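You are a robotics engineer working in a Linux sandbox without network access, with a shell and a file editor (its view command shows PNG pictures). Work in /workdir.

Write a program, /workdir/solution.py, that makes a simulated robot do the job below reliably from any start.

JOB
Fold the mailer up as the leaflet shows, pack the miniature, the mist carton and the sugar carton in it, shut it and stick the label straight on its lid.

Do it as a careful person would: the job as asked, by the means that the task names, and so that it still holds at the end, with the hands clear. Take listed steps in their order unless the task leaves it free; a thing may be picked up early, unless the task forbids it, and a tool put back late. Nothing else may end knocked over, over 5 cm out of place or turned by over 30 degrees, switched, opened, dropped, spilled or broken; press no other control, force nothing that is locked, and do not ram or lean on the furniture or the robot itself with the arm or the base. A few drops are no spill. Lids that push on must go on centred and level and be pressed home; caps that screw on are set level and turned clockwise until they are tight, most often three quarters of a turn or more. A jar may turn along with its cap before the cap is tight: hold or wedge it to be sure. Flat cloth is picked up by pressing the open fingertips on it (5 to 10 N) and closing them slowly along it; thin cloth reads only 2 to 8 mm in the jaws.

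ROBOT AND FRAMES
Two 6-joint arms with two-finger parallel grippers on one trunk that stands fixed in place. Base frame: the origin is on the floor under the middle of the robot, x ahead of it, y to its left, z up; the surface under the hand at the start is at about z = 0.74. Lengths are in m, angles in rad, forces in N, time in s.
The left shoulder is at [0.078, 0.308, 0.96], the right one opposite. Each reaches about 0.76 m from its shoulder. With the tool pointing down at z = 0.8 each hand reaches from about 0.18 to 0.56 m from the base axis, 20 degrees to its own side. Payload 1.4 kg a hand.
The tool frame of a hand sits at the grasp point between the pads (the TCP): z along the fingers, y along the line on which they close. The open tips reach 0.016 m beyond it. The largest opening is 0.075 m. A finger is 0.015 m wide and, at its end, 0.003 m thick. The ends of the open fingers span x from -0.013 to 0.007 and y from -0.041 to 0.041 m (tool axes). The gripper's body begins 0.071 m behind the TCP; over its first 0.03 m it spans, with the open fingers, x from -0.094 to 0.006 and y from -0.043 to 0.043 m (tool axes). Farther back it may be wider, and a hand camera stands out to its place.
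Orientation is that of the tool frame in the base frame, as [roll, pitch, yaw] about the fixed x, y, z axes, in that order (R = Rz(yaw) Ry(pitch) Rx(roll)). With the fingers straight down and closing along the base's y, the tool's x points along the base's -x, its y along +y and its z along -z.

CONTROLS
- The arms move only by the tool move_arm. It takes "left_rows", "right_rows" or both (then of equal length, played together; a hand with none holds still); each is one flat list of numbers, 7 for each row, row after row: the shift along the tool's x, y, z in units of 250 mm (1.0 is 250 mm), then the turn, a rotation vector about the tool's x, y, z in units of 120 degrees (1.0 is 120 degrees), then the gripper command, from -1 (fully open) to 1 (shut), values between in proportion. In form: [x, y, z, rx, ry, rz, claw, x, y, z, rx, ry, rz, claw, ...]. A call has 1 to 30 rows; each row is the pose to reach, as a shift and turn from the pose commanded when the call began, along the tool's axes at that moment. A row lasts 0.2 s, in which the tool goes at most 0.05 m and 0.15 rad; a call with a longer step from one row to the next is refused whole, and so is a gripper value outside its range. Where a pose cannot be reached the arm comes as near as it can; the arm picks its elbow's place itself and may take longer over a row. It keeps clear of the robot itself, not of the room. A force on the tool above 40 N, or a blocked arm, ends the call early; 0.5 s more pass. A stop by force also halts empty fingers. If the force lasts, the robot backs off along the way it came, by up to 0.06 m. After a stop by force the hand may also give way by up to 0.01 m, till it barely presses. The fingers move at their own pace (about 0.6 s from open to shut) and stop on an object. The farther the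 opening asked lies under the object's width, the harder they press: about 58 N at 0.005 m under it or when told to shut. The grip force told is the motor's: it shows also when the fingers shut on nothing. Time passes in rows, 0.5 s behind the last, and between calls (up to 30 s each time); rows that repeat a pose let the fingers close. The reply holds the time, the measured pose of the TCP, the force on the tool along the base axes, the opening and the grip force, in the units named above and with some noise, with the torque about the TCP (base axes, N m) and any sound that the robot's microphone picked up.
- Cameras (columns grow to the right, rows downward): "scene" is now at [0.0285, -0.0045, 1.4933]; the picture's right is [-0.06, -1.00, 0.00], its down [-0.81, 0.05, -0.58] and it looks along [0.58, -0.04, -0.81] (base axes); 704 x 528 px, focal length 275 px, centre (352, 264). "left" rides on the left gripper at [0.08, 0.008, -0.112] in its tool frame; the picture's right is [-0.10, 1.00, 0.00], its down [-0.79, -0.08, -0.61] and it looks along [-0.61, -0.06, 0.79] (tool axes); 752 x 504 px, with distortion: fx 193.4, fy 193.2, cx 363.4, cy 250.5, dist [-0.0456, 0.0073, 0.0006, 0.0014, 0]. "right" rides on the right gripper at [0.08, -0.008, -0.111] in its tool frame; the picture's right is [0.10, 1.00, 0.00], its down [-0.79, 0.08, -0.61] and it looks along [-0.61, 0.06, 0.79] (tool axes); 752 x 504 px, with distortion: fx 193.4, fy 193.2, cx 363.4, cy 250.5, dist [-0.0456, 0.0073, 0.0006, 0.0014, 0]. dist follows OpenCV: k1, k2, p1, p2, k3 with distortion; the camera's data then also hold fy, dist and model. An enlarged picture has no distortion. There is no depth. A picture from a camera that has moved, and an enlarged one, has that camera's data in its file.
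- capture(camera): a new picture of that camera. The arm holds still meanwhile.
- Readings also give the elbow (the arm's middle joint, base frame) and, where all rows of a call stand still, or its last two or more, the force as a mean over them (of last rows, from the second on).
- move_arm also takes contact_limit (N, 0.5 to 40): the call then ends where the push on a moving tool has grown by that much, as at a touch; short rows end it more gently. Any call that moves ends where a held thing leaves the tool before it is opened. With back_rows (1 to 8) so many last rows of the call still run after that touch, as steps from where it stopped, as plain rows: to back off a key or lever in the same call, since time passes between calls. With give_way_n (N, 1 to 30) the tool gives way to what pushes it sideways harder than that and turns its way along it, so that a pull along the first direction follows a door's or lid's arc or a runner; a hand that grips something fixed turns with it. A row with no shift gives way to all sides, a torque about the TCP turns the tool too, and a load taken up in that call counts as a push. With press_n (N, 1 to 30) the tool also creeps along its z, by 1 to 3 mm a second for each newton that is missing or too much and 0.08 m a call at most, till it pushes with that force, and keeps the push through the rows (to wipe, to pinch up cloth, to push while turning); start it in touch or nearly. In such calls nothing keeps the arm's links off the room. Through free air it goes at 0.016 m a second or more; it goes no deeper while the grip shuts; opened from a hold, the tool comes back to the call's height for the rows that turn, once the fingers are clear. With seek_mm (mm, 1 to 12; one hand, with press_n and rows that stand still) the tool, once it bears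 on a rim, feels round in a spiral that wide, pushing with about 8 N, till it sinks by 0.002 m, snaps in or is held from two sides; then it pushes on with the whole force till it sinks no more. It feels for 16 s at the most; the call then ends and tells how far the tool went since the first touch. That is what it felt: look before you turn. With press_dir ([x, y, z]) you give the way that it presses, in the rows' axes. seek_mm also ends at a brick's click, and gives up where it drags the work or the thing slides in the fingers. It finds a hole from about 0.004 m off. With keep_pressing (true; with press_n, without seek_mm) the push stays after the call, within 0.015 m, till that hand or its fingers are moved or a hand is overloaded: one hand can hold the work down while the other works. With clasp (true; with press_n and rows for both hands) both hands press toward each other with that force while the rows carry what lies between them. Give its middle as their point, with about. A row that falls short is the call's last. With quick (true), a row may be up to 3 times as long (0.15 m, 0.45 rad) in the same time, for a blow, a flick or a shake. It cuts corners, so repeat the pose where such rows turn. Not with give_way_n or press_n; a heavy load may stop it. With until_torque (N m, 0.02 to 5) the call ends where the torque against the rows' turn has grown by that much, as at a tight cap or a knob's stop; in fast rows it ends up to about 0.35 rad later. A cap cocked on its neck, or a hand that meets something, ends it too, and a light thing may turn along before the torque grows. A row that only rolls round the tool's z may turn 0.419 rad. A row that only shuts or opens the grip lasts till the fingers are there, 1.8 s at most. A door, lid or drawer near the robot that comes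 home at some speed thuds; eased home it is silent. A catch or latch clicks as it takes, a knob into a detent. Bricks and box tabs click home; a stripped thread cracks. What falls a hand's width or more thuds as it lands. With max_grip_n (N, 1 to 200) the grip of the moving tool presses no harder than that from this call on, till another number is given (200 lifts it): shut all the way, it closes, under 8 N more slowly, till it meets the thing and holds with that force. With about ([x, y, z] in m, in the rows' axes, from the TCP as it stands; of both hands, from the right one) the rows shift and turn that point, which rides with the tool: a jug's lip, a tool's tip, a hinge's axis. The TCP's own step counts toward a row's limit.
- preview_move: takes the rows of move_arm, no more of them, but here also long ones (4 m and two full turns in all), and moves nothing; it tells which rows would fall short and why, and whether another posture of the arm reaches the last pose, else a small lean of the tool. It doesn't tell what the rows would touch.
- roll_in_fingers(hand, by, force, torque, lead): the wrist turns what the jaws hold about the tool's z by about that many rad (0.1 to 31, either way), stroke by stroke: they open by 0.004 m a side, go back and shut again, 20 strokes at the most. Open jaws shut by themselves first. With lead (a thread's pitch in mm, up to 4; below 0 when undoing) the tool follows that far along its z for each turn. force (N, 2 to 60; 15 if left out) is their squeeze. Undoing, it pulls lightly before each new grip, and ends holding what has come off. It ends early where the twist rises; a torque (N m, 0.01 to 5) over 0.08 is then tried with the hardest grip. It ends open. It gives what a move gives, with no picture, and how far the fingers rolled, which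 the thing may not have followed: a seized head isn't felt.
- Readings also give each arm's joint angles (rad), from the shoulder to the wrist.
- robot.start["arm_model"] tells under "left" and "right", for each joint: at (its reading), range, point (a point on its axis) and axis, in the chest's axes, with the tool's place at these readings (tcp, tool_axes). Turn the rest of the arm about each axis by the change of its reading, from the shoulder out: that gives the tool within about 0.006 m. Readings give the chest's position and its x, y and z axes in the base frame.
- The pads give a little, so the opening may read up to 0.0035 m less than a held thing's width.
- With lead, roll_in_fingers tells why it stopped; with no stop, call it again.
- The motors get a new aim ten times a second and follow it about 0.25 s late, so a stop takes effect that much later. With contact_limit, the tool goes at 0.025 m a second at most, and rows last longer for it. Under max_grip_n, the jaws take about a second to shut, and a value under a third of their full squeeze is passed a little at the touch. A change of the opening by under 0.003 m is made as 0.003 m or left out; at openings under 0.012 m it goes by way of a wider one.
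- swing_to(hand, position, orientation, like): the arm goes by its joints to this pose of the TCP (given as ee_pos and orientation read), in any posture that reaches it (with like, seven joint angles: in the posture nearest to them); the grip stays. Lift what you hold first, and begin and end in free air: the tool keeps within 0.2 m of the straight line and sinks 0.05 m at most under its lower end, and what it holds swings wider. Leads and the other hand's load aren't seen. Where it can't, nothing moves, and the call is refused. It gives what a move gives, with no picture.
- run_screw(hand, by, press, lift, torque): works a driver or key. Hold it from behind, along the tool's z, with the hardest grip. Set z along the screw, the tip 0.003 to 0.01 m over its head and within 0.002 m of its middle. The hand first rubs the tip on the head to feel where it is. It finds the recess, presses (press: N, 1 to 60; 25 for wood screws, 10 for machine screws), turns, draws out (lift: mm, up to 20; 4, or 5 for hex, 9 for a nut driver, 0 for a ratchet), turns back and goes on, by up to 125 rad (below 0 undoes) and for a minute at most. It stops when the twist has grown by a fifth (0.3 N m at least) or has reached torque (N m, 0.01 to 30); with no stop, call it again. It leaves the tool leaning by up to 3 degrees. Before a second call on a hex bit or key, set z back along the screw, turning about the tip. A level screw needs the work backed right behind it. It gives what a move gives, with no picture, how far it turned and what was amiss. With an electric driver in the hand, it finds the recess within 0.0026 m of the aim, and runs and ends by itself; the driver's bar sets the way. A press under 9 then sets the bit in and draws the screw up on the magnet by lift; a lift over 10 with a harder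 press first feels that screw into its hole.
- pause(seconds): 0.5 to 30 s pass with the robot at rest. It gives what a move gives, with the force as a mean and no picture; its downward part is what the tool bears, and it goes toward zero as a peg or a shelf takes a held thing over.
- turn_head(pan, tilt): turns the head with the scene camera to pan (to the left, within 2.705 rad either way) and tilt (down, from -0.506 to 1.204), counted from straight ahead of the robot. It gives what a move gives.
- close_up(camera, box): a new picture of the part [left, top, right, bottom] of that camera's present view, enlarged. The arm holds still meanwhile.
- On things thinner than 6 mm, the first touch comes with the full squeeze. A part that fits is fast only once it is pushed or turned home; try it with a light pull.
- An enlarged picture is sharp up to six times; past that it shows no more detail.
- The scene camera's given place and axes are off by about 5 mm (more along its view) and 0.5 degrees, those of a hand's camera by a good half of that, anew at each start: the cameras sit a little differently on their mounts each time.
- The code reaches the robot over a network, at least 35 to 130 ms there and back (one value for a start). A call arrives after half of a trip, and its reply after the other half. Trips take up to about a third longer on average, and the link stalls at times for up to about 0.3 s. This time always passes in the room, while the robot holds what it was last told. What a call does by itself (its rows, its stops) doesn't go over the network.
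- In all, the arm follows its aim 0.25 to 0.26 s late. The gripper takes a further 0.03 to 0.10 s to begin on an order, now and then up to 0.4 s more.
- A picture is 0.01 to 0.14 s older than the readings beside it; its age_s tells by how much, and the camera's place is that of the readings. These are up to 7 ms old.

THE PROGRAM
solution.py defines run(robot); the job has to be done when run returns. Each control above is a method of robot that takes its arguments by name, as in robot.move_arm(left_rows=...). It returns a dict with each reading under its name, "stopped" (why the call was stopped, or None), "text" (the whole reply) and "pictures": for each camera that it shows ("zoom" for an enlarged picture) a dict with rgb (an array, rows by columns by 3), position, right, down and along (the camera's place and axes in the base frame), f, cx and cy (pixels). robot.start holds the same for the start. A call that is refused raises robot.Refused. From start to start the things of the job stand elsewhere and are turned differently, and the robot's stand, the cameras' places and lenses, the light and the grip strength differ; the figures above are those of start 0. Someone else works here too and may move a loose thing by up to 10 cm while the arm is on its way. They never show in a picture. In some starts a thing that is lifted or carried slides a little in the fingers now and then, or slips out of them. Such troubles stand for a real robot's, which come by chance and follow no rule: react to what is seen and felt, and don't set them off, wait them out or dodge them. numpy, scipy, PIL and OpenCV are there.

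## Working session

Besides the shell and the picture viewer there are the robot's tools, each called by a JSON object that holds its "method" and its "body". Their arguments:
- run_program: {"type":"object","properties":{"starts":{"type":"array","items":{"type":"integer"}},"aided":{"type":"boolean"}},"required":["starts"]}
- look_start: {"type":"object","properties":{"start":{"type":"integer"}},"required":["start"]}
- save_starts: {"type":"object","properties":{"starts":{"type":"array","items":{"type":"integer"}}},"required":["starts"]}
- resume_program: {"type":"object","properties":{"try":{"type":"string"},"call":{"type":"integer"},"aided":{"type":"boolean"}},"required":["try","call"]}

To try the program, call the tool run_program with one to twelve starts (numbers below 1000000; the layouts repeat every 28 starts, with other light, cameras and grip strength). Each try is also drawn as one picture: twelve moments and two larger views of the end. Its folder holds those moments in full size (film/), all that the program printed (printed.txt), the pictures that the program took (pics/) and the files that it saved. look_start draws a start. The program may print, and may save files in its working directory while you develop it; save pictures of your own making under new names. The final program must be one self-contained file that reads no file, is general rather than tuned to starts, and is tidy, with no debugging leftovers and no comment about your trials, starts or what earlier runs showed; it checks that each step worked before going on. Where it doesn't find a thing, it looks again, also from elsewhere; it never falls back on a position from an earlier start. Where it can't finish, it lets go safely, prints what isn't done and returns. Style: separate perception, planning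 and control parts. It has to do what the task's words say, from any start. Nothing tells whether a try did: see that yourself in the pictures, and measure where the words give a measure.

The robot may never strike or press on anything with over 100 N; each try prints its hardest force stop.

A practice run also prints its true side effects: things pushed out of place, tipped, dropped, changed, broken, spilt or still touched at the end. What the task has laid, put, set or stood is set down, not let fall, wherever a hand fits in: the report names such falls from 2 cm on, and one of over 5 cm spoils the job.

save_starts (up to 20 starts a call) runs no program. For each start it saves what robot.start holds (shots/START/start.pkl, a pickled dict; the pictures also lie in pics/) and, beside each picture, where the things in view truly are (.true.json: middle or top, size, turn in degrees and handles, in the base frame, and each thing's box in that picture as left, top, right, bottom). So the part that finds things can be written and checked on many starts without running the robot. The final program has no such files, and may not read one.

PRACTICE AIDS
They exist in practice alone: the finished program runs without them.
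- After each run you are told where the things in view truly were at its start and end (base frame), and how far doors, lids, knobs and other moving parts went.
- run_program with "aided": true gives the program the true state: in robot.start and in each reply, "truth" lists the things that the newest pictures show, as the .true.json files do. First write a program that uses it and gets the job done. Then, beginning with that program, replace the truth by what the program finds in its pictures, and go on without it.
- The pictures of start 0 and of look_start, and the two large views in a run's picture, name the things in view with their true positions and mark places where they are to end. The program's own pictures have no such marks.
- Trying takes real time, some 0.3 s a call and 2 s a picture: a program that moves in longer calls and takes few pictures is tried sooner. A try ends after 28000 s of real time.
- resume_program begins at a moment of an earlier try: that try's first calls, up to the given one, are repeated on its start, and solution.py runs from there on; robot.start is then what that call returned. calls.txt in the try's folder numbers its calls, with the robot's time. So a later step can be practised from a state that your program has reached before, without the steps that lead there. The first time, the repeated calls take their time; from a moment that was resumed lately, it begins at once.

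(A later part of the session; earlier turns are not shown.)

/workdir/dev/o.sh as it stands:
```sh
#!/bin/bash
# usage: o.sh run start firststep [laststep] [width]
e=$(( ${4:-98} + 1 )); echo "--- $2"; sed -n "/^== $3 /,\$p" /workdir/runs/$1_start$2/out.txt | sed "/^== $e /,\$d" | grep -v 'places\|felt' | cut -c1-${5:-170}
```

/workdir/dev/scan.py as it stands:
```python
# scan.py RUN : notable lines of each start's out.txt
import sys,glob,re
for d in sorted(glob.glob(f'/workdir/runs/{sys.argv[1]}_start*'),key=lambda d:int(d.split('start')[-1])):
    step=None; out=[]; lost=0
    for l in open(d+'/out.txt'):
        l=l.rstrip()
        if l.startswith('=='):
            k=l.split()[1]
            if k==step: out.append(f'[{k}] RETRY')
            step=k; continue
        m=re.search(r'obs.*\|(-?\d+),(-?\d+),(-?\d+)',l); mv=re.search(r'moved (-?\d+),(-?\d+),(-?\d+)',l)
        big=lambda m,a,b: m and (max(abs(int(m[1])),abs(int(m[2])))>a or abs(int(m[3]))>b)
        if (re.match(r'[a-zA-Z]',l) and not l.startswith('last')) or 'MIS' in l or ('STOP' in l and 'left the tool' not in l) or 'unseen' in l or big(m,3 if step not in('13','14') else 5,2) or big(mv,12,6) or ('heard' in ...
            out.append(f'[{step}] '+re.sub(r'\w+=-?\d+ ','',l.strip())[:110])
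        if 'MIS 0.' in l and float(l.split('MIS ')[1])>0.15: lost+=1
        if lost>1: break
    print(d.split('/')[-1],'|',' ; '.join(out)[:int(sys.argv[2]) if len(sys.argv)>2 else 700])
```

{"method": "run_program", "body": {"starts": [151,144,154,156,17,33,8,173,174,186,187,177], "aided": true}}

```text
start 151: the program ran to its end; ended at 1336 s after 1176 calls; force stops 0; side effects: none; picture: runs/087_start151/film.png
truly, at the start (base frame, m): mailer middle [0.357, -0.059, 0.741], turned 57.0 degrees; miniature middle [0.247, 0.242, 0.75], turned 112.0 degrees; mailer inside top [0.354, -0.057, 0.743], turned 57.0 degrees; mist carton middle [0.348, 0.162, 0.748], turned -57.0 degrees; sugar carton middle [0.371, 0.279, 0.748], turned -129.0 degrees; label middle [0.27, -0.424, 0.815], turned -57.0 degrees; mailer left outer wall middle [0.288, -0.166, 0.741], turned to -0.0 degrees (shut 90.0, open 0.0); mailer left back ear middle [0.231, -0.109, 0.741], turned to 0.0 degrees (shut 90.0, open 0.0); mailer back wall middle [0.29, -0.015, 0.741], turned to -0.0 degrees (shut 90.0, open 0.0); mailer right lid wing middle [0.283, 0.116, 0.741], turned to 0.0 degrees (shut 90.0, open 0.0); mailer right back ear middle [0.352, 0.076, 0.741], turned to 0.0 degrees (shut 90.0, open 0.0); mailer left front ear middle [0.363, -0.194, 0.741], turned to -0.0 degrees (shut 90.0, open 0.0); mailer left wall top middle [0.268, -0.197, 0.741], turned to -0.0 degrees (shut 90.0, open 0.0); mailer front wall middle [0.424, -0.103, 0.741], turned to -0.0 degrees (shut 90.0, open 0.0); mailer right inner wall middle [0.466, 0.108, 0.741], turned to -0.0 degrees (shut 90.0, open 0.0); mailer right wall top middle [0.447, 0.078, 0.741], turned to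 -0.0 degrees (shut 90.0, open 0.0)
truly, at the end (base frame, m): sugar carton middle [0.414, -0.018, 0.788], turned 96.0 degrees; label middle [0.414, -0.023, 0.808], turned -83.0 degrees; label feeder middle [0.312, -0.396, 0.777], turned -57.0 degrees
truly, parts that move: mailer left outer wall turns from 90 (shut) to 0 (open) degrees: -0 at the start, -6.3 to 90.4 on the way, 89.6 at the end; mailer left back ear turns from 90 (shut) to 0 (open) degrees: 0 at the start, 0 to 168.6 on the way, 89.4 at the end; mailer back wall turns from 90 (shut) to 0 (open) degrees: -0 at the start, -0 to 91.2 on the way, 91.1 at the end; mailer right lid wing turns from 90 (shut) to 0 (open) degrees: 0 at the start, -0.6 to 172 on the way, 100.5 at the end; mailer right back ear turns from 90 (shut) to 0 (open) degrees: 0 at the start, 0 to 164.9 on the way, 89.4 at the end; mailer left front ear turns from 90 (shut) to 0 (open) degrees: -0 at the start, -42.2 to 155.5 on the way, 89.4 at the end; mailer left wall top turns from 90 (shut) to 0 (open) degrees: -0 at the start, -0.2 to 98.8 on the way, 94.7 at the end; mailer front wall turns from 90 (shut) to 0 (open) degrees: -0 at the start, -0 to 150.4 on the way, 89.2 at the end
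last state 1176 t 1335.7

start 144: the program ran to its end; ended at 1076 s after 1027 calls; force stops 0; side effects: none; picture: runs/087_start144/film.png
truly, at the start (base frame, m): mailer middle [0.42, -0.05, 0.741], turned -95.0 degrees; miniature middle [0.465, 0.323, 0.75], turned -29.0 degrees; mailer inside top [0.424, -0.051, 0.743], turned -95.0 degrees; mist carton middle [0.565, 0.154, 0.748], turned 82.0 degrees; sugar carton middle [0.587, 0.311, 0.748], turned 28.0 degrees; label middle [0.551, -0.352, 0.815], turned -90.0 degrees; mailer right front ear middle [0.332, -0.153, 0.741], turned to -0.0 degrees (shut 90.0, open 0.0); mailer front wall middle [0.341, -0.043, 0.741], turned to -0.0 degrees (shut 90.0, open 0.0); mailer right outer wall middle [0.409, -0.177, 0.741], turned to -0.0 degrees (shut 90.0, open 0.0); mailer right wall top middle [0.406, -0.213, 0.741], turned to -0.0 degrees (shut 90.0, open 0.0); mailer right inner wall middle [0.402, -0.249, 0.741], turned to -0.0 degrees (shut 90.0, open 0.0); mailer right back ear middle [0.489, -0.167, 0.741], turned to 0.0 degrees (shut 90.0, open 0.0); mailer left front ear middle [0.352, 0.067, 0.741], turned to -0.0 degrees (shut 90.0, open 0.0); mailer back wall middle [0.5, -0.058, 0.741], turned to -0.0 degrees (shut 90.0, open 0.0); mailer left outer wall middle [0.432, 0.076, 0.741], turned to -0.0 degrees (shut 90.0, open 0.0); mailer right lid wing middle [0.568, -0.17, 0.741], turned to 0.0 degrees (shut 90.0, open 0.0)
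truly, at the end (base frame, m): sugar carton middle [0.402, 0.018, 0.788], turned -78.0 degrees; label middle [0.405, 0.019, 0.808], turned -76.0 degrees; label feeder middle [0.601, -0.352, 0.777], turned -90.0 degrees
truly, parts that move: mailer right front ear turns from 90 (shut) to 0 (open) degrees: -0 at the start, -25.2 to 155 on the way, 89.4 at the end; mailer front wall turns from 90 (shut) to 0 (open) degrees: -0 at the start, -0 to 145.6 on the way, 89.2 at the end; mailer right outer wall turns from 90 (shut) to 0 (open) degrees: -0 at the start, -0 to 90.3 on the way, 89.6 at the end; mailer right wall top turns from 90 (shut) to 0 (open) degrees: -0 at the start, -0.1 to 99.1 on the way, 83 at the end; mailer right inner wall turns from 90 (shut) to 0 (open) degrees: -0 at the start, -0 to 110 on the way, 96.4 at the end; mailer right back ear turns from 90 (shut) to 0 (open) degrees: 0 at the start, 0 to 161.9 on the way, 89.4 at the end; mailer left front ear turns from 90 (shut) to 0 (open) degrees: -0 at the start, -25.4 to 151.5 on the way, 89.4 at the end; mailer back wall turns from 90 (shut) to 0 (open) degrees: -0 at the start, -0.1 to 91.2 on the way, 91.1 at the end
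last state 1027 t 1075.5

start 154: the program ran to its end; ended at 1132 s after 1081 calls; force stops 0; side effects: none; picture: runs/087_start154/film.png
truly, at the start (base frame, m): mailer middle [0.388, -0.042, 0.741], turned -101.0 degrees; miniature middle [0.346, 0.261, 0.75], turned 169.0 degrees; mailer inside top [0.392, -0.042, 0.743], turned -101.0 degrees; mist carton middle [0.539, 0.128, 0.748], turned -150.0 degrees; sugar carton middle [0.463, 0.273, 0.748], turned 73.0 degrees; label middle [0.547, -0.418, 0.815], turned -63.0 degrees; mailer left inner wall middle [0.427, 0.154, 0.741], turned to -0.0 degrees (shut 90.0, open 0.0); mailer left wall top middle [0.42, 0.119, 0.741], turned to -0.0 degrees (shut 90.0, open 0.0); mailer left front ear middle [0.333, 0.082, 0.741], turned to -0.0 degrees (shut 90.0, open 0.0); mailer left outer wall middle [0.413, 0.083, 0.741], turned to -0.0 degrees (shut 90.0, open 0.0); mailer right front ear middle [0.29, -0.134, 0.741], turned to -0.0 degrees (shut 90.0, open 0.0); mailer right outer wall middle [0.363, -0.166, 0.741], turned to -0.0 degrees (shut 90.0, open 0.0); mailer right wall top middle [0.356, -0.202, 0.741], turned to -0.0 degrees (shut 90.0, open 0.0); mailer front wall middle [0.31, -0.026, 0.741], turned to 0.0 degrees (shut 90.0, open 0.0); mailer right inner wall middle [0.349, -0.238, 0.741], turned to -0.0 degrees (shut 90.0, open 0.0); mailer left back ear middle [0.486, 0.051, 0.741], turned to 0.0 degrees (shut 90.0, open 0.0)
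truly, at the end (base frame, m): mailer middle [0.418, -0.035, 0.741], turned -83.0 degrees; sugar carton middle [0.416, -0.031, 0.788], turned 97.0 degrees; label middle [0.412, -0.039, 0.808], turned -84.0 degrees; label feeder middle [0.591, -0.395, 0.777], turned -63.0 degrees
truly, parts that move: mailer left inner wall turns from 90 (shut) to 0 (open) degrees: -0 at the start, -0 to 110.3 on the way, 84.6 at the end; mailer left wall top turns from 90 (shut) to 0 (open) degrees: -0 at the start, -0.2 to 98.4 on the way, 94.7 at the end; mailer left front ear turns from 90 (shut) to 0 (open) degrees: -0 at the start, -36.8 to 156.4 on the way, 89.4 at the end; mailer left outer wall turns from 90 (shut) to 0 (open) degrees: -0 at the start, -5.2 to 90.4 on the way, 89.6 at the end; mailer right front ear turns from 90 (shut) to 0 (open) degrees: -0 at the start, -36.8 to 152.3 on the way, 89.4 at the end; mailer right outer wall turns from 90 (shut) to 0 (open) degrees: -0 at the start, -0 to 90.3 on the way, 89.6 at the end; mailer right wall top turns from 90 (shut) to 0 (open) degrees: -0 at the start, -0.1 to 99.3 on the way, 81.5 at the end; mailer front wall turns from 90 (shut) to 0 (open) degrees: 0 at the start, 0 to 149.1 on the way, 89.2 at the end
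last state 1081 t 1131.5

start 156: the program ran to its end; ended at 1229 s after 1111 calls; force stops 0; side effects: none; picture: runs/087_start156/film.png
truly, at the start (base frame, m): mailer middle [0.246, -0.065, 0.741], turned -89.0 degrees; miniature middle [0.422, 0.177, 0.75], turned -100.0 degrees; mailer inside top [0.25, -0.065, 0.743], turned -89.0 degrees; mist carton middle [0.47, 0.319, 0.748], turned -76.0 degrees; sugar carton middle [0.509, 0.121, 0.748], turned -7.0 degrees; label middle [0.31, -0.408, 0.815], turned -61.0 degrees; mailer right back ear middle [0.327, -0.173, 0.741], turned to 0.0 degrees (shut 90.0, open 0.0); mailer right lid wing middle [0.406, -0.167, 0.741], turned to 0.0 degrees (shut 90.0, open 0.0); mailer left inner wall middle [0.241, 0.135, 0.741], turned to -0.0 degrees (shut 90.0, open 0.0); mailer left wall top middle [0.242, 0.099, 0.741], turned to -0.0 degrees (shut 90.0, open 0.0); mailer left back ear middle [0.322, 0.047, 0.741], turned to 0.0 degrees (shut 90.0, open 0.0); mailer left outer wall middle [0.243, 0.062, 0.741], turned to -0.0 degrees (shut 90.0, open 0.0); mailer back wall middle [0.326, -0.063, 0.741], turned to -0.0 degrees (shut 90.0, open 0.0); mailer right outer wall middle [0.249, -0.192, 0.741], turned to -0.0 degrees (shut 90.0, open 0.0); mailer lid middle [0.404, -0.061, 0.741], turned to -0.0 degrees (shut 90.0, open 0.0); mailer left lid wing middle [0.401, 0.045, 0.741], turned to 0.0 degrees (shut 90.0, open 0.0)
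truly, at the end (base frame, m): mailer middle [0.396, -0.004, 0.741], turned -81.0 degrees; mailer inside top [0.4, -0.003, 0.743], turned -81.0 degrees; mist carton middle [0.392, 0.0, 0.771], turned -81.0 degrees; sugar carton middle [0.395, -0.003, 0.788], turned -81.0 degrees; label middle [0.392, -0.005, 0.808], turned -80.0 degrees; label feeder middle [0.354, -0.384, 0.777], turned -61.0 degrees
truly, parts that move: mailer right back ear turns from 90 (shut) to 0 (open) degrees: 0 at the start, 0 to 166.4 on the way, 89.4 at the end; mailer right lid wing turns from 90 (shut) to 0 (open) degrees: 0 at the start, 0 to 172 on the way, 101.1 at the end; mailer left inner wall turns from 90 (shut) to 0 (open) degrees: -0 at the start, -0 to 109.8 on the way, 84.6 at the end; mailer left wall top turns from 90 (shut) to 0 (open) degrees: -0 at the start, -0.1 to 98.8 on the way, 94.8 at the end; mailer left back ear turns from 90 (shut) to 0 (open) degrees: 0 at the start, 0 to 165.2 on the way, 89.4 at the end; mailer left outer wall turns from 90 (shut) to 0 (open) degrees: -0 at the start, -3 to 90.4 on the way, 89.6 at the end; mailer back wall turns from 90 (shut) to 0 (open) degrees: -0 at the start, -0 to 91.2 on the way, 91.1 at the end; mailer right outer wall turns from 90 (shut) to 0 (open) degrees: -0 at the start, -0 to 90 on the way, 89.6 at the end
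last state 1111 t 1229.3

start 17: the program ran to its end; ended at 1131 s after 1060 calls; force stops 0; side effects: none; picture: runs/087_start17/film.png
truly, at the start (base frame, m): mailer middle [0.29, -0.065, 0.741], turned -95.0 degrees; miniature middle [0.416, 0.206, 0.75], turned -114.0 degrees; mailer inside top [0.294, -0.065, 0.743], turned -95.0 degrees; mist carton middle [0.286, 0.259, 0.748], turned -9.0 degrees; sugar carton middle [0.22, 0.12, 0.748], turned 94.0 degrees; label middle [0.299, -0.44, 0.815], turned -81.0 degrees; mailer left inner wall middle [0.307, 0.134, 0.741], turned to -0.0 degrees (shut 90.0, open 0.0); mailer left wall top middle [0.304, 0.099, 0.741], turned to -0.0 degrees (shut 90.0, open 0.0); mailer left outer wall middle [0.301, 0.062, 0.741], turned to -0.0 degrees (shut 90.0, open 0.0); mailer left back ear middle [0.378, 0.038, 0.741], turned to 0.0 degrees (shut 90.0, open 0.0); mailer left lid wing middle [0.456, 0.028, 0.741], turned to 0.0 degrees (shut 90.0, open 0.0); mailer left front ear middle [0.222, 0.052, 0.741], turned to -0.0 degrees (shut 90.0, open 0.0); mailer right outer wall middle [0.279, -0.191, 0.741], turned to -0.0 degrees (shut 90.0, open 0.0); mailer right back ear middle [0.359, -0.181, 0.741], turned to 0.0 degrees (shut 90.0, open 0.0); mailer right wall top middle [0.276, -0.228, 0.741], turned to -0.0 degrees (shut 90.0, open 0.0); mailer right front ear middle [0.203, -0.168, 0.741], turned to -0.0 degrees (shut 90.0, open 0.0)
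truly, at the end (base frame, m): sugar carton middle [0.394, -0.02, 0.788], turned 96.0 degrees; label middle [0.396, -0.021, 0.808], turned -81.0 degrees; label feeder middle [0.348, -0.432, 0.777], turned -81.0 degrees
truly, parts that move: mailer left inner wall turns from 90 (shut) to 0 (open) degrees: -0 at the start, -0 to 110.3 on the way, 96.7 at the end; mailer left wall top turns from 90 (shut) to 0 (open) degrees: -0 at the start, -0.1 to 98.1 on the way, 82.6 at the end; mailer left outer wall turns from 90 (shut) to 0 (open) degrees: -0 at the start, -5.5 to 90.4 on the way, 89.6 at the end; mailer left back ear turns from 90 (shut) to 0 (open) degrees: 0 at the start, 0 to 162.6 on the way, 89.9 at the end; mailer left lid wing turns from 90 (shut) to 0 (open) degrees: 0 at the start, -1.5 to 172 on the way, 100.5 at the end; mailer left front ear turns from 90 (shut) to 0 (open) degrees: -0 at the start, -43.5 to 156.4 on the way, 89.7 at the end; mailer right outer wall turns from 90 (shut) to 0 (open) degrees: -0 at the start, -0 to 90 on the way, 89.6 at the end; mailer right back ear turns from 90 (shut) to 0 (open) degrees: 0 at the start, 0 to 161.5 on the way, 89.4 at the end
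last state 1060 t 1131.4

start 33: the program ran to its end; ended at 1203 s after 1055 calls; force stops 0; side effects: none; picture: runs/087_start33/film.png
truly, at the start (base frame, m): mailer middle [0.425, -0.045, 0.741], turned -96.0 degrees; miniature middle [0.374, 0.265, 0.75], turned -5.0 degrees; mailer inside top [0.429, -0.046, 0.743], turned -96.0 degrees; mist carton middle [0.59, 0.196, 0.748], turned -11.0 degrees; sugar carton middle [0.428, 0.373, 0.748], turned 153.0 degrees; label middle [0.407, -0.37, 0.815], turned -101.0 degrees; mailer left inner wall middle [0.444, 0.154, 0.741], turned to -0.0 degrees (shut 90.0, open 0.0); mailer left front ear middle [0.358, 0.072, 0.741], turned to -0.0 degrees (shut 90.0, open 0.0); mailer left wall top middle [0.441, 0.118, 0.741], turned to -0.0 degrees (shut 90.0, open 0.0); mailer left outer wall middle [0.437, 0.081, 0.741], turned to -0.0 degrees (shut 90.0, open 0.0); label feeder middle [0.456, -0.38, 0.777], turned -101.0 degrees; mailer left back ear middle [0.514, 0.057, 0.741], turned to 0.0 degrees (shut 90.0, open 0.0); mailer right inner wall middle [0.405, -0.244, 0.741], turned to -0.0 degrees (shut 90.0, open 0.0); mailer front wall middle [0.345, -0.037, 0.741], turned to 0.0 degrees (shut 90.0, open 0.0); mailer right wall top middle [0.409, -0.208, 0.741], turned to -0.0 degrees (shut 90.0, open 0.0); mailer left lid wing middle [0.592, 0.045, 0.741], turned to 0.0 degrees (shut 90.0, open 0.0)
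truly, at the end (base frame, m): mailer middle [0.437, -0.015, 0.741], turned -83.0 degrees; mist carton middle [0.438, -0.013, 0.771], turned -82.0 degrees; sugar carton middle [0.438, -0.014, 0.788], turned 98.0 degrees; label middle [0.434, -0.017, 0.808], turned -84.0 degrees; label feeder middle [0.456, -0.38, 0.777], turned -101.0 degrees
truly, parts that move: mailer left inner wall turns from 90 (shut) to 0 (open) degrees: -0 at the start, -0 to 110.1 on the way, 84.8 at the end; mailer left front ear turns from 90 (shut) to 0 (open) degrees: -0 at the start, -27.9 to 153.4 on the way, 89.4 at the end; mailer left wall top turns from 90 (shut) to 0 (open) degrees: -0 at the start, -0.1 to 98.7 on the way, 94.5 at the end; mailer left outer wall turns from 90 (shut) to 0 (open) degrees: -0 at the start, -6.4 to 90.4 on the way, 89.6 at the end; mailer left back ear turns from 90 (shut) to 0 (open) degrees: 0 at the start, 0 to 164.4 on the way, 89.4 at the end; mailer right inner wall turns from 90 (shut) to 0 (open) degrees: -0 at the start, -0 to 110.1 on the way, 97.5 at the end; mailer front wall turns from 90 (shut) to 0 (open) degrees: 0 at the start, 0 to 146.8 on the way, 89.2 at the end; mailer right wall top turns from 90 (shut) to 0 (open) degrees: -0 at the start, -0.1 to 99.2 on the way, 81.9 at the end
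last state 1055 t 1203.0

start 8: the program ran to its end; ended at 1119 s after 1061 calls; force stops 0; side effects: gs label is still touched; picture: runs/087_start8/film.png
truly, at the start (base frame, m): mailer middle [0.329, -0.158, 0.741], turned -113.0 degrees; miniature middle [0.333, 0.326, 0.75], turned -147.0 degrees; mailer inside top [0.333, -0.16, 0.743], turned -113.0 degrees; mist carton middle [0.526, -0.019, 0.748], turned 43.0 degrees; sugar carton middle [0.511, 0.215, 0.748], turned -66.0 degrees; label middle [0.478, -0.415, 0.815], turned -77.0 degrees; mailer front wall middle [0.256, -0.127, 0.741], turned to 0.0 degrees (shut 90.0, open 0.0); mailer back wall middle [0.403, -0.189, 0.741], turned to -0.0 degrees (shut 90.0, open 0.0); mailer left front ear middle [0.3, -0.026, 0.741], turned to -0.0 degrees (shut 90.0, open 0.0); mailer right front ear middle [0.214, -0.229, 0.741], turned to -0.0 degrees (shut 90.0, open 0.0); mailer left outer wall middle [0.379, -0.041, 0.741], turned to -0.0 degrees (shut 90.0, open 0.0); mailer right outer wall middle [0.28, -0.275, 0.741], turned to -0.0 degrees (shut 90.0, open 0.0); mailer left back ear middle [0.445, -0.087, 0.741], turned to 0.0 degrees (shut 90.0, open 0.0); mailer right back ear middle [0.358, -0.29, 0.741], turned to 0.0 degrees (shut 90.0, open 0.0); mailer left wall top middle [0.394, -0.007, 0.741], turned to -0.0 degrees (shut 90.0, open 0.0); mailer right wall top middle [0.265, -0.309, 0.741], turned to -0.0 degrees (shut 90.0, open 0.0)
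truly, at the end (base frame, m): mailer middle [0.394, -0.026, 0.741], turned -84.0 degrees; sugar carton middle [0.396, -0.024, 0.788], turned -88.0 degrees; label middle [0.246, -0.56, 0.957], turned 63.0 degrees; label feeder middle [0.527, -0.404, 0.777], turned -77.0 degrees
truly, parts that move: mailer front wall turns from 90 (shut) to 0 (open) degrees: 0 at the start, 0 to 147.5 on the way, 89.2 at the end; mailer back wall turns from 90 (shut) to 0 (open) degrees: -0 at the start, -0.1 to 91.2 on the way, 91.1 at the end; mailer left front ear turns from 90 (shut) to 0 (open) degrees: -0 at the start, -29.5 to 152.2 on the way, 89.4 at the end; mailer right front ear turns from 90 (shut) to 0 (open) degrees: -0 at the start, -29.4 to 153.2 on the way, 89.4 at the end; mailer left outer wall turns from 90 (shut) to 0 (open) degrees: -0 at the start, -4.2 to 90.4 on the way, 89.6 at the end; mailer right outer wall turns from 90 (shut) to 0 (open) degrees: -0 at the start, -0 to 90 on the way, 89.6 at the end; mailer left back ear turns from 90 (shut) to 0 (open) degrees: 0 at the start, 0 to 161.7 on the way, 89.4 at the end; mailer right back ear turns from 90 (shut) to 0 (open) degrees: 0 at the start, 0 to 160.2 on the way, 89.4 at the end
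END: the step "the label" does not succeed
last state 1061 t 1118.3

start 173: the program ran to its end; ended at 1120 s after 1058 calls; force stops 0; side effects: none; picture: runs/087_start173/film.png
truly, at the start (base frame, m): mailer middle [0.425, -0.045, 0.741], turned -96.0 degrees; miniature middle [0.374, 0.265, 0.75], turned -5.0 degrees; mailer inside top [0.429, -0.046, 0.743], turned -96.0 degrees; mist carton middle [0.59, 0.196, 0.748], turned -11.0 degrees; sugar carton middle [0.428, 0.373, 0.748], turned 153.0 degrees; label middle [0.407, -0.37, 0.815], turned -101.0 degrees; mailer right front ear middle [0.336, -0.147, 0.741], turned to -0.0 degrees (shut 90.0, open 0.0); mailer front wall middle [0.345, -0.037, 0.741], turned to 0.0 degrees (shut 90.0, open 0.0); mailer right outer wall middle [0.412, -0.172, 0.741], turned to -0.0 degrees (shut 90.0, open 0.0); mailer right wall top middle [0.409, -0.208, 0.741], turned to -0.0 degrees (shut 90.0, open 0.0); mailer right inner wall middle [0.405, -0.244, 0.741], turned to -0.0 degrees (shut 90.0, open 0.0); mailer left front ear middle [0.358, 0.072, 0.741], turned to -0.0 degrees (shut 90.0, open 0.0); mailer right back ear middle [0.492, -0.163, 0.741], turned to 0.0 degrees (shut 90.0, open 0.0); mailer left wall top middle [0.441, 0.118, 0.741], turned to -0.0 degrees (shut 90.0, open 0.0); mailer left inner wall middle [0.444, 0.154, 0.741], turned to -0.0 degrees (shut 90.0, open 0.0); mailer left outer wall middle [0.437, 0.081, 0.741], turned to -0.0 degrees (shut 90.0, open 0.0)
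truly, at the end (base frame, m): mailer middle [0.434, -0.028, 0.741], turned -82.0 degrees; mist carton middle [0.432, -0.023, 0.771], turned -82.0 degrees; sugar carton middle [0.433, -0.029, 0.788], turned 98.0 degrees; label middle [0.431, -0.03, 0.808], turned -83.0 degrees; label feeder middle [0.456, -0.38, 0.777], turned -101.0 degrees
truly, parts that move: mailer right front ear turns from 90 (shut) to 0 (open) degrees: -0 at the start, -27.9 to 156.5 on the way, 89.4 at the end; mailer front wall turns from 90 (shut) to 0 (open) degrees: 0 at the start, 0 to 146.9 on the way, 89.2 at the end; mailer right outer wall turns from 90 (shut) to 0 (open) degrees: -0 at the start, -0 to 90.3 on the way, 89.6 at the end; mailer right wall top turns from 90 (shut) to 0 (open) degrees: -0 at the start, -0.1 to 99.2 on the way, 81.5 at the end; mailer right inner wall turns from 90 (shut) to 0 (open) degrees: -0 at the start, -0 to 110.2 on the way, 97.8 at the end; mailer left front ear turns from 90 (shut) to 0 (open) degrees: -0 at the start, -27.9 to 154.8 on the way, 89.4 at the end; mailer right back ear turns from 90 (shut) to 0 (open) degrees: 0 at the start, 0 to 160.2 on the way, 89.4 at the end; mailer left wall top turns from 90 (shut) to 0 (open) degrees: -0 at the start, -0.1 to 98.6 on the way, 94.7 at the end
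last state 1058 t 1120.1

start 174: the program ran to its end; ended at 1249 s after 1254 calls; force stops 0; side effects: none; picture: runs/087_start174/film.png
truly, at the start (base frame, m): mailer middle [0.391, 0.004, 0.741], turned -79.0 degrees; miniature middle [0.311, 0.311, 0.75], turned 66.0 degrees; mailer inside top [0.394, 0.005, 0.743], turned -79.0 degrees; mist carton middle [0.449, 0.299, 0.748], turned 33.0 degrees; sugar carton middle [0.46, 0.407, 0.748], turned -5.0 degrees; label middle [0.321, -0.308, 0.815], turned -105.0 degrees; mailer front wall middle [0.312, -0.011, 0.741], turned to 0.0 degrees (shut 90.0, open 0.0); mailer left inner wall middle [0.352, 0.2, 0.741], turned to -0.0 degrees (shut 90.0, open 0.0); mailer right front ear middle [0.335, -0.119, 0.741], turned to -0.0 degrees (shut 90.0, open 0.0); mailer left wall top middle [0.359, 0.165, 0.741], turned to -0.0 degrees (shut 90.0, open 0.0); mailer left outer wall middle [0.366, 0.129, 0.741], turned to -0.0 degrees (shut 90.0, open 0.0); mailer right outer wall middle [0.415, -0.121, 0.741], turned to -0.0 degrees (shut 90.0, open 0.0); mailer left front ear middle [0.293, 0.097, 0.741], turned to -0.0 degrees (shut 90.0, open 0.0); mailer right wall top middle [0.422, -0.157, 0.741], turned to -0.0 degrees (shut 90.0, open 0.0); mailer left back ear middle [0.446, 0.127, 0.741], turned to 0.0 degrees (shut 90.0, open 0.0); mailer right inner wall middle [0.429, -0.192, 0.741], turned to -0.0 degrees (shut 90.0, open 0.0)
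truly, at the end (base frame, m): mailer middle [0.41, 0.013, 0.741], turned -71.0 degrees; sugar carton middle [0.407, 0.017, 0.788], turned -71.0 degrees; label middle [0.404, 0.008, 0.808], turned -71.0 degrees; label feeder middle [0.369, -0.321, 0.777], turned -105.0 degrees
truly, parts that move: mailer front wall turns from 90 (shut) to 0 (open) degrees: 0 at the start, 0 to 147 on the way, 89.2 at the end; mailer left inner wall turns from 90 (shut) to 0 (open) degrees: -0 at the start, -0 to 106.8 on the way, 84.6 at the end; mailer right front ear turns from 90 (shut) to 0 (open) degrees: -0 at the start, -27.9 to 155.2 on the way, 89.4 at the end; mailer left wall top turns from 90 (shut) to 0 (open) degrees: -0 at the start, -0.1 to 98.1 on the way, 94.7 at the end; mailer left outer wall turns from 90 (shut) to 0 (open) degrees: -0 at the start, -6.4 to 90.4 on the way, 89.6 at the end; mailer right outer wall turns from 90 (shut) to 0 (open) degrees: -0 at the start, -0 to 90.3 on the way, 89.6 at the end; mailer left front ear turns from 90 (shut) to 0 (open) degrees: -0 at the start, -27.9 to 152.8 on the way, 89.4 at the end; mailer right wall top turns from 90 (shut) to 0 (open) degrees: -0 at the start, -0.1 to 99.2 on the way, 81.6 at the end
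last state 1254 t 1248.6

start 186: the program ran to its end; ended at 1135 s after 1032 calls; force stops 0; side effects: none; picture: runs/087_start186/film.png
truly, at the start (base frame, m): mailer middle [0.381, -0.032, 0.741], turned -90.0 degrees; miniature middle [0.473, 0.344, 0.75], turned -97.0 degrees; mailer inside top [0.385, -0.032, 0.743], turned -90.0 degrees; mist carton middle [0.583, 0.349, 0.748], turned -86.0 degrees; sugar carton middle [0.518, 0.23, 0.748], turned 171.0 degrees; label middle [0.421, -0.379, 0.815], turned -108.0 degrees; label feeder middle [0.469, -0.394, 0.777], turned -108.0 degrees; mailer right inner wall middle [0.38, -0.232, 0.741], turned to -0.0 degrees (shut 90.0, open 0.0); mailer right wall top middle [0.38, -0.196, 0.741], turned to -0.0 degrees (shut 90.0, open 0.0); mailer right outer wall middle [0.381, -0.159, 0.741], turned to -0.0 degrees (shut 90.0, open 0.0); mailer right front ear middle [0.302, -0.142, 0.741], turned to -0.0 degrees (shut 90.0, open 0.0); mailer right back ear middle [0.459, -0.143, 0.741], turned to 0.0 degrees (shut 90.0, open 0.0)
truly, at the end (base frame, m): mailer middle [0.428, -0.04, 0.741], turned -85.0 degrees; miniature middle [0.428, -0.037, 0.753], turned -85.0 degrees; mailer inside top [0.432, -0.04, 0.743], turned -85.0 degrees; mist carton middle [0.426, -0.034, 0.771], turned 95.0 degrees; sugar carton middle [0.426, -0.04, 0.788], turned 95.0 degrees; label middle [0.425, -0.04, 0.808], turned -85.0 degrees; label feeder middle [0.469, -0.394, 0.777], turned -108.0 degrees
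truly, parts that move: mailer right inner wall turns from 90 (shut) to 0 (open) degrees: -0 at the start, -0 to 110.1 on the way, 97.3 at the end; mailer right wall top turns from 90 (shut) to 0 (open) degrees: -0 at the start, -0 to 99.2 on the way, 82 at the end; mailer right outer wall turns from 90 (shut) to 0 (open) degrees: -0 at the start, -0 to 90.3 on the way, 89.6 at the end; mailer right front ear turns from 90 (shut) to 0 (open) degrees: -0 at the start, -27.9 to 155.1 on the way, 89.4 at the end; mailer right back ear turns from 90 (shut) to 0 (open) degrees: 0 at the start, 0 to 168.7 on the way, 89.4 at the end; mailer left outer wall turns from 90 (shut) to 0 (open) degrees: -0 at the start, -6.2 to 90.4 on the way, 89.7 at the end; mailer left wall top turns from 90 (shut) to 0 (open) degrees: -0 at the start, -0.2 to 98 on the way, 80.8 at the end; mailer left back ear turns from 90 (shut) to 0 (open) degrees: 0 at the start, 0 to 164.4 on the way, 90 at the end
last state 1032 t 1134.8

start 187: the program ran to its end; ended at 1266 s after 1151 calls; force stops 0; side effects: none; picture: runs/087_start187/film.png
truly, at the start (base frame, m): mailer middle [0.452, -0.044, 0.741], turned -133.0 degrees; miniature middle [0.367, 0.164, 0.75], turned 99.0 degrees; mailer inside top [0.455, -0.047, 0.743], turned -133.0 degrees; mist carton middle [0.422, 0.283, 0.748], turned -138.0 degrees; sugar carton middle [0.488, 0.193, 0.748], turned -178.0 degrees; label middle [0.437, -0.493, 0.815], turned -76.0 degrees; mailer right wall top middle [0.34, -0.165, 0.741], turned to -0.0 degrees (shut 90.0, open 0.0); mailer right inner wall middle [0.316, -0.191, 0.741], turned to -0.0 degrees (shut 90.0, open 0.0); mailer right outer wall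 middle [0.365, -0.138, 0.741], turned to -0.0 degrees (shut 90.0, open 0.0); mailer right front ear middle [0.319, -0.072, 0.741], turned to -0.0 degrees (shut 90.0, open 0.0); mailer right back ear middle [0.434, -0.179, 0.741], turned to 0.0 degrees (shut 90.0, open 0.0); mailer front wall middle [0.393, 0.01, 0.741], turned to -0.0 degrees (shut 90.0, open 0.0); mailer left front ear middle [0.469, 0.09, 0.741], turned to -0.0 degrees (shut 90.0, open 0.0); mailer back wall middle [0.51, -0.099, 0.741], turned to -0.0 degrees (shut 90.0, open 0.0); mailer right lid wing middle [0.495, -0.229, 0.741], turned to 0.0 degrees (shut 90.0, open 0.0); mailer left outer wall middle [0.538, 0.049, 0.741], turned to -0.0 degrees (shut 90.0, open 0.0)
truly, at the end (base frame, m): mailer middle [0.427, -0.038, 0.741], turned -84.0 degrees; sugar carton middle [0.426, -0.035, 0.788], turned -85.0 degrees; label middle [0.422, -0.042, 0.808], turned -83.0 degrees; label feeder middle [0.485, -0.481, 0.777], turned -76.0 degrees
truly, parts that move: mailer right wall top turns from 90 (shut) to 0 (open) degrees: -0 at the start, -0.1 to 98.4 on the way, 82 at the end; mailer right inner wall turns from 90 (shut) to 0 (open) degrees: -0 at the start, -0 to 110.1 on the way, 97.3 at the end; mailer right outer wall turns from 90 (shut) to 0 (open) degrees: -0 at the start, -0 to 90 on the way, 89.6 at the end; mailer right front ear turns from 90 (shut) to 0 (open) degrees: -0 at the start, -27.9 to 151.5 on the way, 89.4 at the end; mailer right back ear turns from 90 (shut) to 0 (open) degrees: 0 at the start, 0 to 164.4 on the way, 89.4 at the end; mailer front wall turns from 90 (shut) to 0 (open) degrees: -0 at the start, -0 to 146.8 on the way, 89.2 at the end; mailer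 left front ear turns from 90 (shut) to 0 (open) degrees: -0 at the start, -27.9 to 153.4 on the way, 89.4 at the end; mailer back wall turns from 90 (shut) to 0 (open) degrees: -0 at the start, -0.3 to 91.2 on the way, 91.1 at the end
last state 1151 t 1265.7

start 177: the program ran to its end; ended at 1069 s after 1002 calls; force stops 0; side effects: none; picture: runs/087_start177/film.png
truly, at the start (base frame, m): mailer middle [0.407, -0.098, 0.741], turned -96.0 degrees; miniature middle [0.366, 0.369, 0.75], turned 95.0 degrees; mailer inside top [0.411, -0.098, 0.743], turned -96.0 degrees; mist carton middle [0.528, 0.111, 0.748], turned 109.0 degrees; sugar carton middle [0.615, 0.227, 0.748], turned 146.0 degrees; label middle [0.493, -0.399, 0.815], turned -69.0 degrees; mailer front wall middle [0.327, -0.089, 0.741], turned to -0.0 degrees (shut 90.0, open 0.0); mailer right front ear middle [0.317, -0.199, 0.741], turned to -0.0 degrees (shut 90.0, open 0.0); mailer right outer wall middle [0.394, -0.224, 0.741], turned to -0.0 degrees (shut 90.0, open 0.0); mailer right wall top middle [0.39, -0.26, 0.741], turned to -0.0 degrees (shut 90.0, open 0.0); mailer left front ear middle [0.34, 0.02, 0.741], turned to -0.0 degrees (shut 90.0, open 0.0); mailer right inner wall middle [0.386, -0.296, 0.741], turned to -0.0 degrees (shut 90.0, open 0.0); mailer back wall middle [0.486, -0.106, 0.741], turned to -0.0 degrees (shut 90.0, open 0.0); mailer right back ear middle [0.473, -0.215, 0.741], turned to 0.0 degrees (shut 90.0, open 0.0); mailer left outer wall middle [0.42, 0.029, 0.741], turned to -0.0 degrees (shut 90.0, open 0.0); mailer left wall top middle [0.424, 0.065, 0.741], turned to -0.0 degrees (shut 90.0, open 0.0)
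truly, at the end (base frame, m): mailer middle [0.427, -0.018, 0.741], turned -85.0 degrees; mailer inside top [0.431, -0.018, 0.743], turned -85.0 degrees; sugar carton middle [0.424, -0.013, 0.788], turned 94.0 degrees; label middle [0.424, -0.022, 0.808], turned -84.0 degrees; label feeder middle [0.54, -0.381, 0.777], turned -69.0 degrees
truly, parts that move: mailer front wall turns from 90 (shut) to 0 (open) degrees: -0 at the start, -0 to 147.1 on the way, 89.2 at the end; mailer right front ear turns from 90 (shut) to 0 (open) degrees: -0 at the start, -27.9 to 152.9 on the way, 89.4 at the end; mailer right outer wall turns from 90 (shut) to 0 (open) degrees: -0 at the start, -0 to 90.3 on the way, 89.6 at the end; mailer right wall top turns from 90 (shut) to 0 (open) degrees: -0 at the start, -0.1 to 99.2 on the way, 81.2 at the end; mailer left front ear turns from 90 (shut) to 0 (open) degrees: -0 at the start, -27.9 to 154.3 on the way, 89.4 at the end; mailer right inner wall turns from 90 (shut) to 0 (open) degrees: -0 at the start, -0 to 109.1 on the way, 98.1 at the end; mailer back wall turns from 90 (shut) to 0 (open) degrees: -0 at the start, -0.1 to 91.1 on the way, 91.1 at the end; mailer right back ear turns from 90 (shut) to 0 (open) degrees: 0 at the start, 0 to 166.1 on the way, 89.4 at the end
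last state 1002 t 1068.6
```

```bash
cd /workdir; python3 dev/scan.py 087 500; bash dev/o.sh 087 8 14 | head -30; grep -h "held label\| label (" runs/087_*/out.txt | cut -c1-110
```

```text
087_start8 | [0] 137 obs moved 16,3,-2 ; [14] RETRY ; [14] the label: the label is not in sight ; [14] RETRY ; [14] the label: the label is not in sight ; [14] RETRY ; [14] the label: the label is not in sight ; [14] END: the step "the label" does not succeed
087_start17 | 
087_start33 | [13] 1002 obs moved -6,8,7
087_start144 | 
087_start151 | [0] moving the mailer: left hand would fall short: row 2 (row 2: the arm would meet the robot's body; short by 0.0 ; [0] 155 obs moved 16,5,15 ; [0] 184 obs moved -0,2,15 ; [13] 1121 obs moved -5,9,7
087_start154 | [5] the back and left walls: the carton has slipped out of the fingers ; [5] RETRY ; [13] 1030 obs moved -7,9,8
087_start156 | [13] 1062 obs moved -8,11,8
087_start173 | [7] packing the miniature: the carton has slipped out of the fingers ; [7] RETRY ; [13] 1005 obs moved -5,8,7
087_start174 | [7] packing the miniature: the carton has slipped out of the fingers ; [7] RETRY ; [13] shutting the lid: the flap does not go in ; [13] 1041 obs MIS 0.16 ; [13] RETRY ; [13] shutting the lid: the flap does not go in ; [13] 1122 obs MIS 0.15 ; [13] RETRY
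087_start177 | 
087_start186 | [6] 612 obs |4,0,0 moved -5,1,-1
087_start187 | [6] #686 STOP stopped in row 2 (right hand): the arm was blocked; the commanded pose is now the measured one ; [6] the right wall: a move was stopped (stopped in row 2 (right hand): the arm was blocked; the commanded pose is  ; [6] RETRY
--- 8
== 14 the label state987 t=1044
 1004 obs |-0,3,-0 wL~90 wR~90
#1005 held label (array([0.0012, 0.0031, 0.    ]), np.float64(0.6997774813143564))
 1024 park |3,-5,1
 1037 park |5,-4,1
 1040 obs moved 5,-5,1
#1040 label None
== 14 the label state1040 t=1114
the label: the label is not in sight
#1047 label None
== 14 the label state1047 t=1115
the label: the label is not in sight
#1054 label None
== 14 the label state1054 t=1117
the label: the label is not in sight
#1061 label None
END: the step "the label" does not succeed
last state 1061 t 1118.3
#990 held label (array([-0.0018, -0.0058,  0.    ]), np.float64(4.090390113604684))
#1027 label (array([0.0002, 0.0001, 0.    ]), np.float64(0.6813187324030849))
#1141 held label (array([-0.0019, -0.0089,  0.    ]), np.float64(1.611893167999227))
#1176 label (array([ 0.0016, -0.0032,  0.    ]), np.float64(-0.614104774684705))
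#1048 held label (array([ 0.002 , -0.0082,  0.    ]), np.float64(0.9675432553779615))
#1081 label (array([ 0.0033, -0.0068,  0.    ]), np.float64(-1.403059580051874))
#1078 held label (array([ 0.0038, -0.0078,  0.    ]), np.float64(0.1183966874207414))
#1111 label (array([ 0.    , -0.0033,  0.    ]), np.float64(0.1506952261382537))
#1025 held label (array([0.0038, 0.0028, 0.    ]), np.float64(0.11990531818851478))
#1060 label (array([ 0.0001, -0.0014,  0.    ]), np.float64(1.0703722500241213))
#1023 held label (array([-0.0009, -0.0044,  0.    ]), np.float64(1.0863288519120857))
#1058 label (array([ 0.0012, -0.0035,  0.    ]), np.float64(-0.6497015935338908))
#1217 held label (array([-0.0037, -0.013 ,  0.    ]), np.float64(2.715968686078583))
#1254 label (array([ 0.0029, -0.0074,  0.    ]), np.float64(-0.9428908663173702))
#967 held label (array([ 0.0005, -0.0084,  0.    ]), np.float64(0.09490645477907832))
#1002 label (array([ 0.0031, -0.0029,  0.    ]), np.float64(0.7185870266847161))
#995 held label (array([-0.0009, -0.006 ,  0.    ]), np.float64(1.4133333262219452))
#1032 label (array([-0.0003, -0.0033,  0.    ]), np.float64(-1.2594966100598128))
#1116 held label (array([-0.0008, -0.0029,  0.    ]), np.float64(0.2851175173019982))
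#1151 label (array([ 0.0028, -0.006 ,  0.    ]), np.float64(0.6100329940422284))
#1018 held label (array([ 0.0008, -0.0059,  0.    ]), np.float64(1.0483039445876727))
#1055 label (array([ 0.0017, -0.003 ,  0.    ]), np.float64(-1.018519375540663))
#1005 held label (array([0.0012, 0.0031, 0.    ]), np.float64(0.6997774813143564))
```

```bash
cd /workdir && ls runs/087_start8 runs/087_start8/film | tr '\n' ' '; sed -n '1004,1026p' runs/087_start8/calls.txt | cut -c1-200; cat dev/see.py; sed -n 1,110p dev/dbg.py
```

```text
runs/087_start8: calls.txt film film.png log0000.pkl log0050.pkl log0100.pkl out.txt pics printed.txt solution.py state1040.pkl state1047.pkl state1054.pkl state1061.pkl state220.pkl state320.pkl state346.pkl state448.pkl state474.pkl state579.pkl state66.pkl state660.pkl state700.pkl state740.pkl state780.pkl state829.pkl state860.pkl state911.pkl state987.pkl  runs/087_start8/film: 00_0s.png 01_41s.png 02_81s.png 03_124s.png 04_185s.png 05_258s.png 06_358s.png 07_505s.png 08_699s.png 09_821s.png 10_967s.png 11_1119s.png 1004 1061.3 s close_up
1005 1061.5 s close_up
1006 1061.6 s preview_move
1007 1062.6 s move_arm
1008 1062.6 s preview_move
1009 1063.4 s move_arm
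1010 1063.4 s preview_move
1011 1064.2 s move_arm
1012 1064.2 s preview_move
1013 1066.2 s move_arm
1014 1066.3 s preview_move
1015 1072.2 s move_arm
1016 1072.3 s preview_move
1017 1073.6 s move_arm
1018 1073.7 s preview_move
1019 1075.0 s move_arm
1020 1075.1 s preview_move
1021 1076.8 s move_arm
1022 1077.0 s preview_move
1023 1078.4 s move_arm
1024 1078.4 s close_up
1025 1078.6 s preview_move
1026 1085.2 s move_arm
# usage: see.py run n1 n2 ... [crop=x0,y0,x1,y1] [scale=s]  -> pics/m.png of logged shots
exec(open('/workdir/dev/off.py').read())
opt=dict(a.split('=') for a in sys.argv[1:] if '=' in a); args=[a for a in sys.argv[1:] if '=' not in a]
ims=[]
for a in args:
    if '_' in a: Lg=log(a); continue
    e=min(Lg,key=lambda e:abs(e['n']-int(a))); im=bgr(unpack_view(e['view']))
    if 'crop' in opt: x0,y0,x1,y1=map(int,opt['crop'].split(',')); im=im[y0:y1,x0:x1]
    s=float(opt.get('scale',1)); im=cv2.resize(im,None,fx=s,fy=s,interpolation=cv2.INTER_AREA if s<1 else cv2.INTER_CUBIC)
    cv2.putText(im,f"{e['n']} {e['tag']}",(4,14),0,0.5,(0,0,255),1,cv2.LINE_AA); ims.append(im)
c=int(opt.get('cols',2)); ims=[cv2.resize(i,ims[0].shape[1::-1]) for i in ims]
while len(ims)%c and len(ims)>c: ims.append(0*ims[0])
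os.makedirs('/workdir/pics',exist_ok=True); cv2.imwrite('/workdir/pics/m.png',np.vstack([np.hstack(ims[i:i+c]) for i in range(0,len(ims),c)])); print(ims[0].shape)


import pickle, time, traceback
np.set_printoptions(precision=4, suppress=True, linewidth=170)
TRUE_NAME = {'front wall': 'front', 'back wall': 'back', 'lid': 'lid', 'tuck flap': 'flap'}
for _s, _w in (('L', 'left'), ('R', 'right')):
    TRUE_NAME.update({f'{_w} front ear': 'front ear' + _s, f'{_w} back ear': 'back ear' + _s, f'{_w} outer wall': 'outer' + _s, f'{_w} wall top': 'top' + _s,
                      f'{_w} inner wall': 'inner' + _s, f'{_w} lid wing': 'wing' + _s})
SHORT = {n: {'front': 'F', 'back': 'B', 'lid': 'Lid', 'flap': 'Fl'}.get(n) or ''.join(w[0] for w in n[:-1].split()) + n[-1] for n in PANELS}


class Spy:
    """Counts calls and keeps the truth."""
    def __init__(self, robot):
        self.r = robot; self.start = robot.start; self.Refused = robot.Refused; self.n = 0; self.truth = {}
    def __getattr__(self, name):
        def call(**kw):
            rep = getattr(self.r, name)(**kw); self.n += 1
            if rep.get('stopped'): print(f'#{self.n} STOP', rep['stopped'][:110])
            heard = rep.get('text', '').partition('heard')[2].split('\n')[0]
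            if heard and not globals().get('Fake'): print(f'#{self.n} heard{heard[:60]}')
            if rep.get('truth'): self.truth = {t['name'].replace('mailer ', ''): t for t in rep['truth']}
            return rep
        return call


def freeze(o):
    if isinstance(o, dict): return {k: freeze(v) for k, v in o.items()}
    if isinstance(o, (list, tuple)): return type(o)(freeze(v) for v in o)
    if type(o).__name__ in ('Frame', 'Aim', 'Arm', 'ArmModel', 'Mailer', 'Block', 'Table', 'Cargo'): return {'__c': type(o).__name__, **freeze(o.__dict__)}
    return o
def thaw(o):
    if isinstance(o, dict):
        d = {k: thaw(v) for k, v in o.items() if k != '__c'}
        if '__c' in o: x = object.__new__(globals()[o['__c']]); x.__dict__.update(d); return Mailer(x.frame, x.angles) if o['__c'] == 'Mailer' else x
        return d
    if isinstance(o, (list, tuple)): return type(o)(thaw(v) for v in o)
    return o
def pack_view(v):
    return dict(png=cv2.imencode('.png', v.rgb)[1].tobytes(), position=v.frame.p, right=v.frame.R[:, 0], down=v.frame.R[:, 1], along=v.frame.R[:, 2], f=v.f[0], fy=v.f[1], cx=v.centre[0], cy=v.centre[1], dist=v.dist)


class Dev(Job):
    """Takes the mailer from the truth, and logs."""
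    first, last, tries, verbose, C, step = 0, 99, 1, True, None, -1
    def __init__(s, robot):
        spy = Spy(robot); s.log = []; s.shown = {}; s.sticky = {}
        st = min(map(pickle.loads, STATES), key=lambda st: abs(st['reply']['t'] - robot.start['t']) + 100 * np.abs(vec(*st['reply']['left_ee_pos']) - robot.start['left_ee_pos']).sum()) if 'STATES' in globals() else None
        if st: spy.n, spy.start = st['n'], st['reply']
        Job.__init__(s, spy)
        if st:
            s.rig.__dict__.update(thaw(st['rig'])); s.__dict__.update(thaw(st['job'])); s.hands = [Hand(s, h) for h in HANDS]; s.first = s.step; s.rig.look()
        s.L, s.R = s.hands
    def keep(s):
        st = dict(n=s.rig.robot.n, reply={k: v for k, v in s.rig.reply.items() if k not in ('pictures', 'truth')},
                  rig=freeze({k: v for k, v in s.rig.__dict__.items() if k not in ('robot', 'reply', 'overview')}),
                  job=freeze({k: v for k, v in s.__dict__.items() if k not in ('rig', 'hands', 'L', 'R', 'log', 'demands', 'first', 'last', 'tries', 'verbose')}))
        pickle.dump(st, open(f'state{s.rig.robot.n}.pkl', 'wb'))
    def true_box(s):
        T = s.rig.robot.truth; m = T.get('mailer')
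        if m is None: return None, 0, 0
        F = flat(*m['centre'][:2], m['yaw'])
        if s.C is None: s.C = s.box.frame @ F.inverse()
        s.sticky.update({TRUE_NAME[k]: t['now'] for k, t in T.items() if 'now' in t})
        return Mailer(s.C @ F, s.sticky), m['tilt'], m['centre'][2] - 0.7415
    def shot(s, tag, v=None, prior=None):
        v = v or s.look(s.box.frame(mm(0, 50, 40)), 0.46); box, tilt, z = s.true_box()
        s.log.append(dict(n=s.rig.robot.n, tag=tag, step=s.step, view=pack_view(v), tint=s.tint, true=freeze(box), tilt=tilt, prior=freeze(prior or s.box), seen=freeze(s.box), arms=freeze(s.rig.arms), T=s.rig.robot.truth, cartons=freeze(s.cartons), C=freeze(s.C)))
        return box, tilt, z
    def tell(s, box, tilt, z):
        if box is None: return 'no truth'
        d = s.box.frame.inverse() @ box.frame; out = ''
        for n, a in box.angles.items():
            if abs(a - s.shown.get(n, 0)) > 2.5: out += f'{SHORT[n]}={a:.0f} '; s.shown[n] = a
        if np.abs(d.p).max() > 0.0025 or abs(d.yaw) > 1.5 or tilt > 1: out += f'|{d.p[0] * 1000:.0f},{d.p[1] * 1000:.0f},{d.yaw:.0f}' + (f' t{tilt}' if tilt > 1 else '')
        return out
    def now(s, hand):
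        a = hand.arm; r = lambda v: ','.join(f'{x:.0f}' for x in v); B = s.box.frame.R.T; m = vec(SIDE[hand.name] * -1, 1, 1)
        return f"{hand.name[0].upper()}(e {r(-m * (B @ a.lag) * 1000)} L {r(m * (B @ a.load))} w{a.width * 1000:.0f})"
    def note(s, tag, *hands):
        if tag is None: return
        if getattr(s, 'traced', ''): print('   lag/extra', s.traced); s.traced = ''
        if not hands: print(f'#{s.rig.robot.n}', tag)
        elif s.verbose: print(f' {s.rig.robot.n + 1}', tag, *(s.now(h) for h in hands), s.tell(*s.shot(tag)))
    def evidence(s, size):
        if size > 0.5: print(f' {s.rig.robot.n} SEARCH')
        s.ev = Job.evidence(s, size); return s.ev
    def observe(s, doubts=(), **expected):
        prior = s.box.folded(**expected); view = Job.observe(s, doubts, **expected); mis = s.ev.mismatch(s.box); del s.ev
        box, tilt, z = s.shot('observe', view, prior); t = s.tell(box, tilt, z) if box else ''; d = prior.frame.inverse() @ s.box.frame
        fresh = [TRUE_NAME[k] for k, v in s.rig.robot.truth.items() if 'now' in v]
        seen = ' '.join(f'{SHORT[n]}~{a:.0f}' for n, a in s.box.angles.items() if n in doubts or (n in fresh and abs(a - box.angles[n]) > 10) or (not box and abs(a - prior.angles[n]) > 8))
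        moved = f'moved {d.p[0] * 1000:.0f},{d.p[1] * 1000:.0f},{d.yaw:.0f}' if np.abs(d.p).max() > 0.005 or abs(d.yaw) > 3 else ''
        if t or seen or moved or mis > 0.06: print(f' {s.rig.robot.n} obs', *filter(None, (t, seen, moved, f'MIS {mis:.2f}' * int(mis > 0.06))))
        return view
    def begin(s, k):
        s.step = k
        if k > s.last: raise Trouble('enough')
        s.keep(); print(f'== {k} {STEPS[k].name} state{s.rig.robot.n} t={s.rig.reply["t"]:.0f}')
    def trace(s, hand, extra, way): s.traced = getattr(s, 'traced', '') + f' {hand.arm.lag @ way * 1000:.0f}/{extra:.1f}'
    def main(s, body=None):
        try:
            if s.box is None: s.survey()
            (body or s.work)()
        except Trouble as e: print('END:', e)
        except Exception: print(traceback.format_exc())
        s.keep(); print('last state', s.rig.robot.n, 't', s.rig.reply['t'])
        for i in range(0, len(s.log), 50): pickle.dump(s.log[i:i + 50], open(f'log{i:04d}.pkl', 'wb'))
```

```bash
cd /workdir && python3 dev/see.py 087_start8 1004 1024 1037 087_start186 1014 crop=150,80,600,450 scale=1.4; ls runs/087_start8/pics | tail -12
```

```text
(518, 630, 3)
964_zoom.json
964_zoom.png
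967_zoom.json
967_zoom.png
978_zoom.json
978_zoom.png
981_zoom.json
981_zoom.png
984_zoom.json
984_zoom.png
985_zoom.json
985_zoom.png
```

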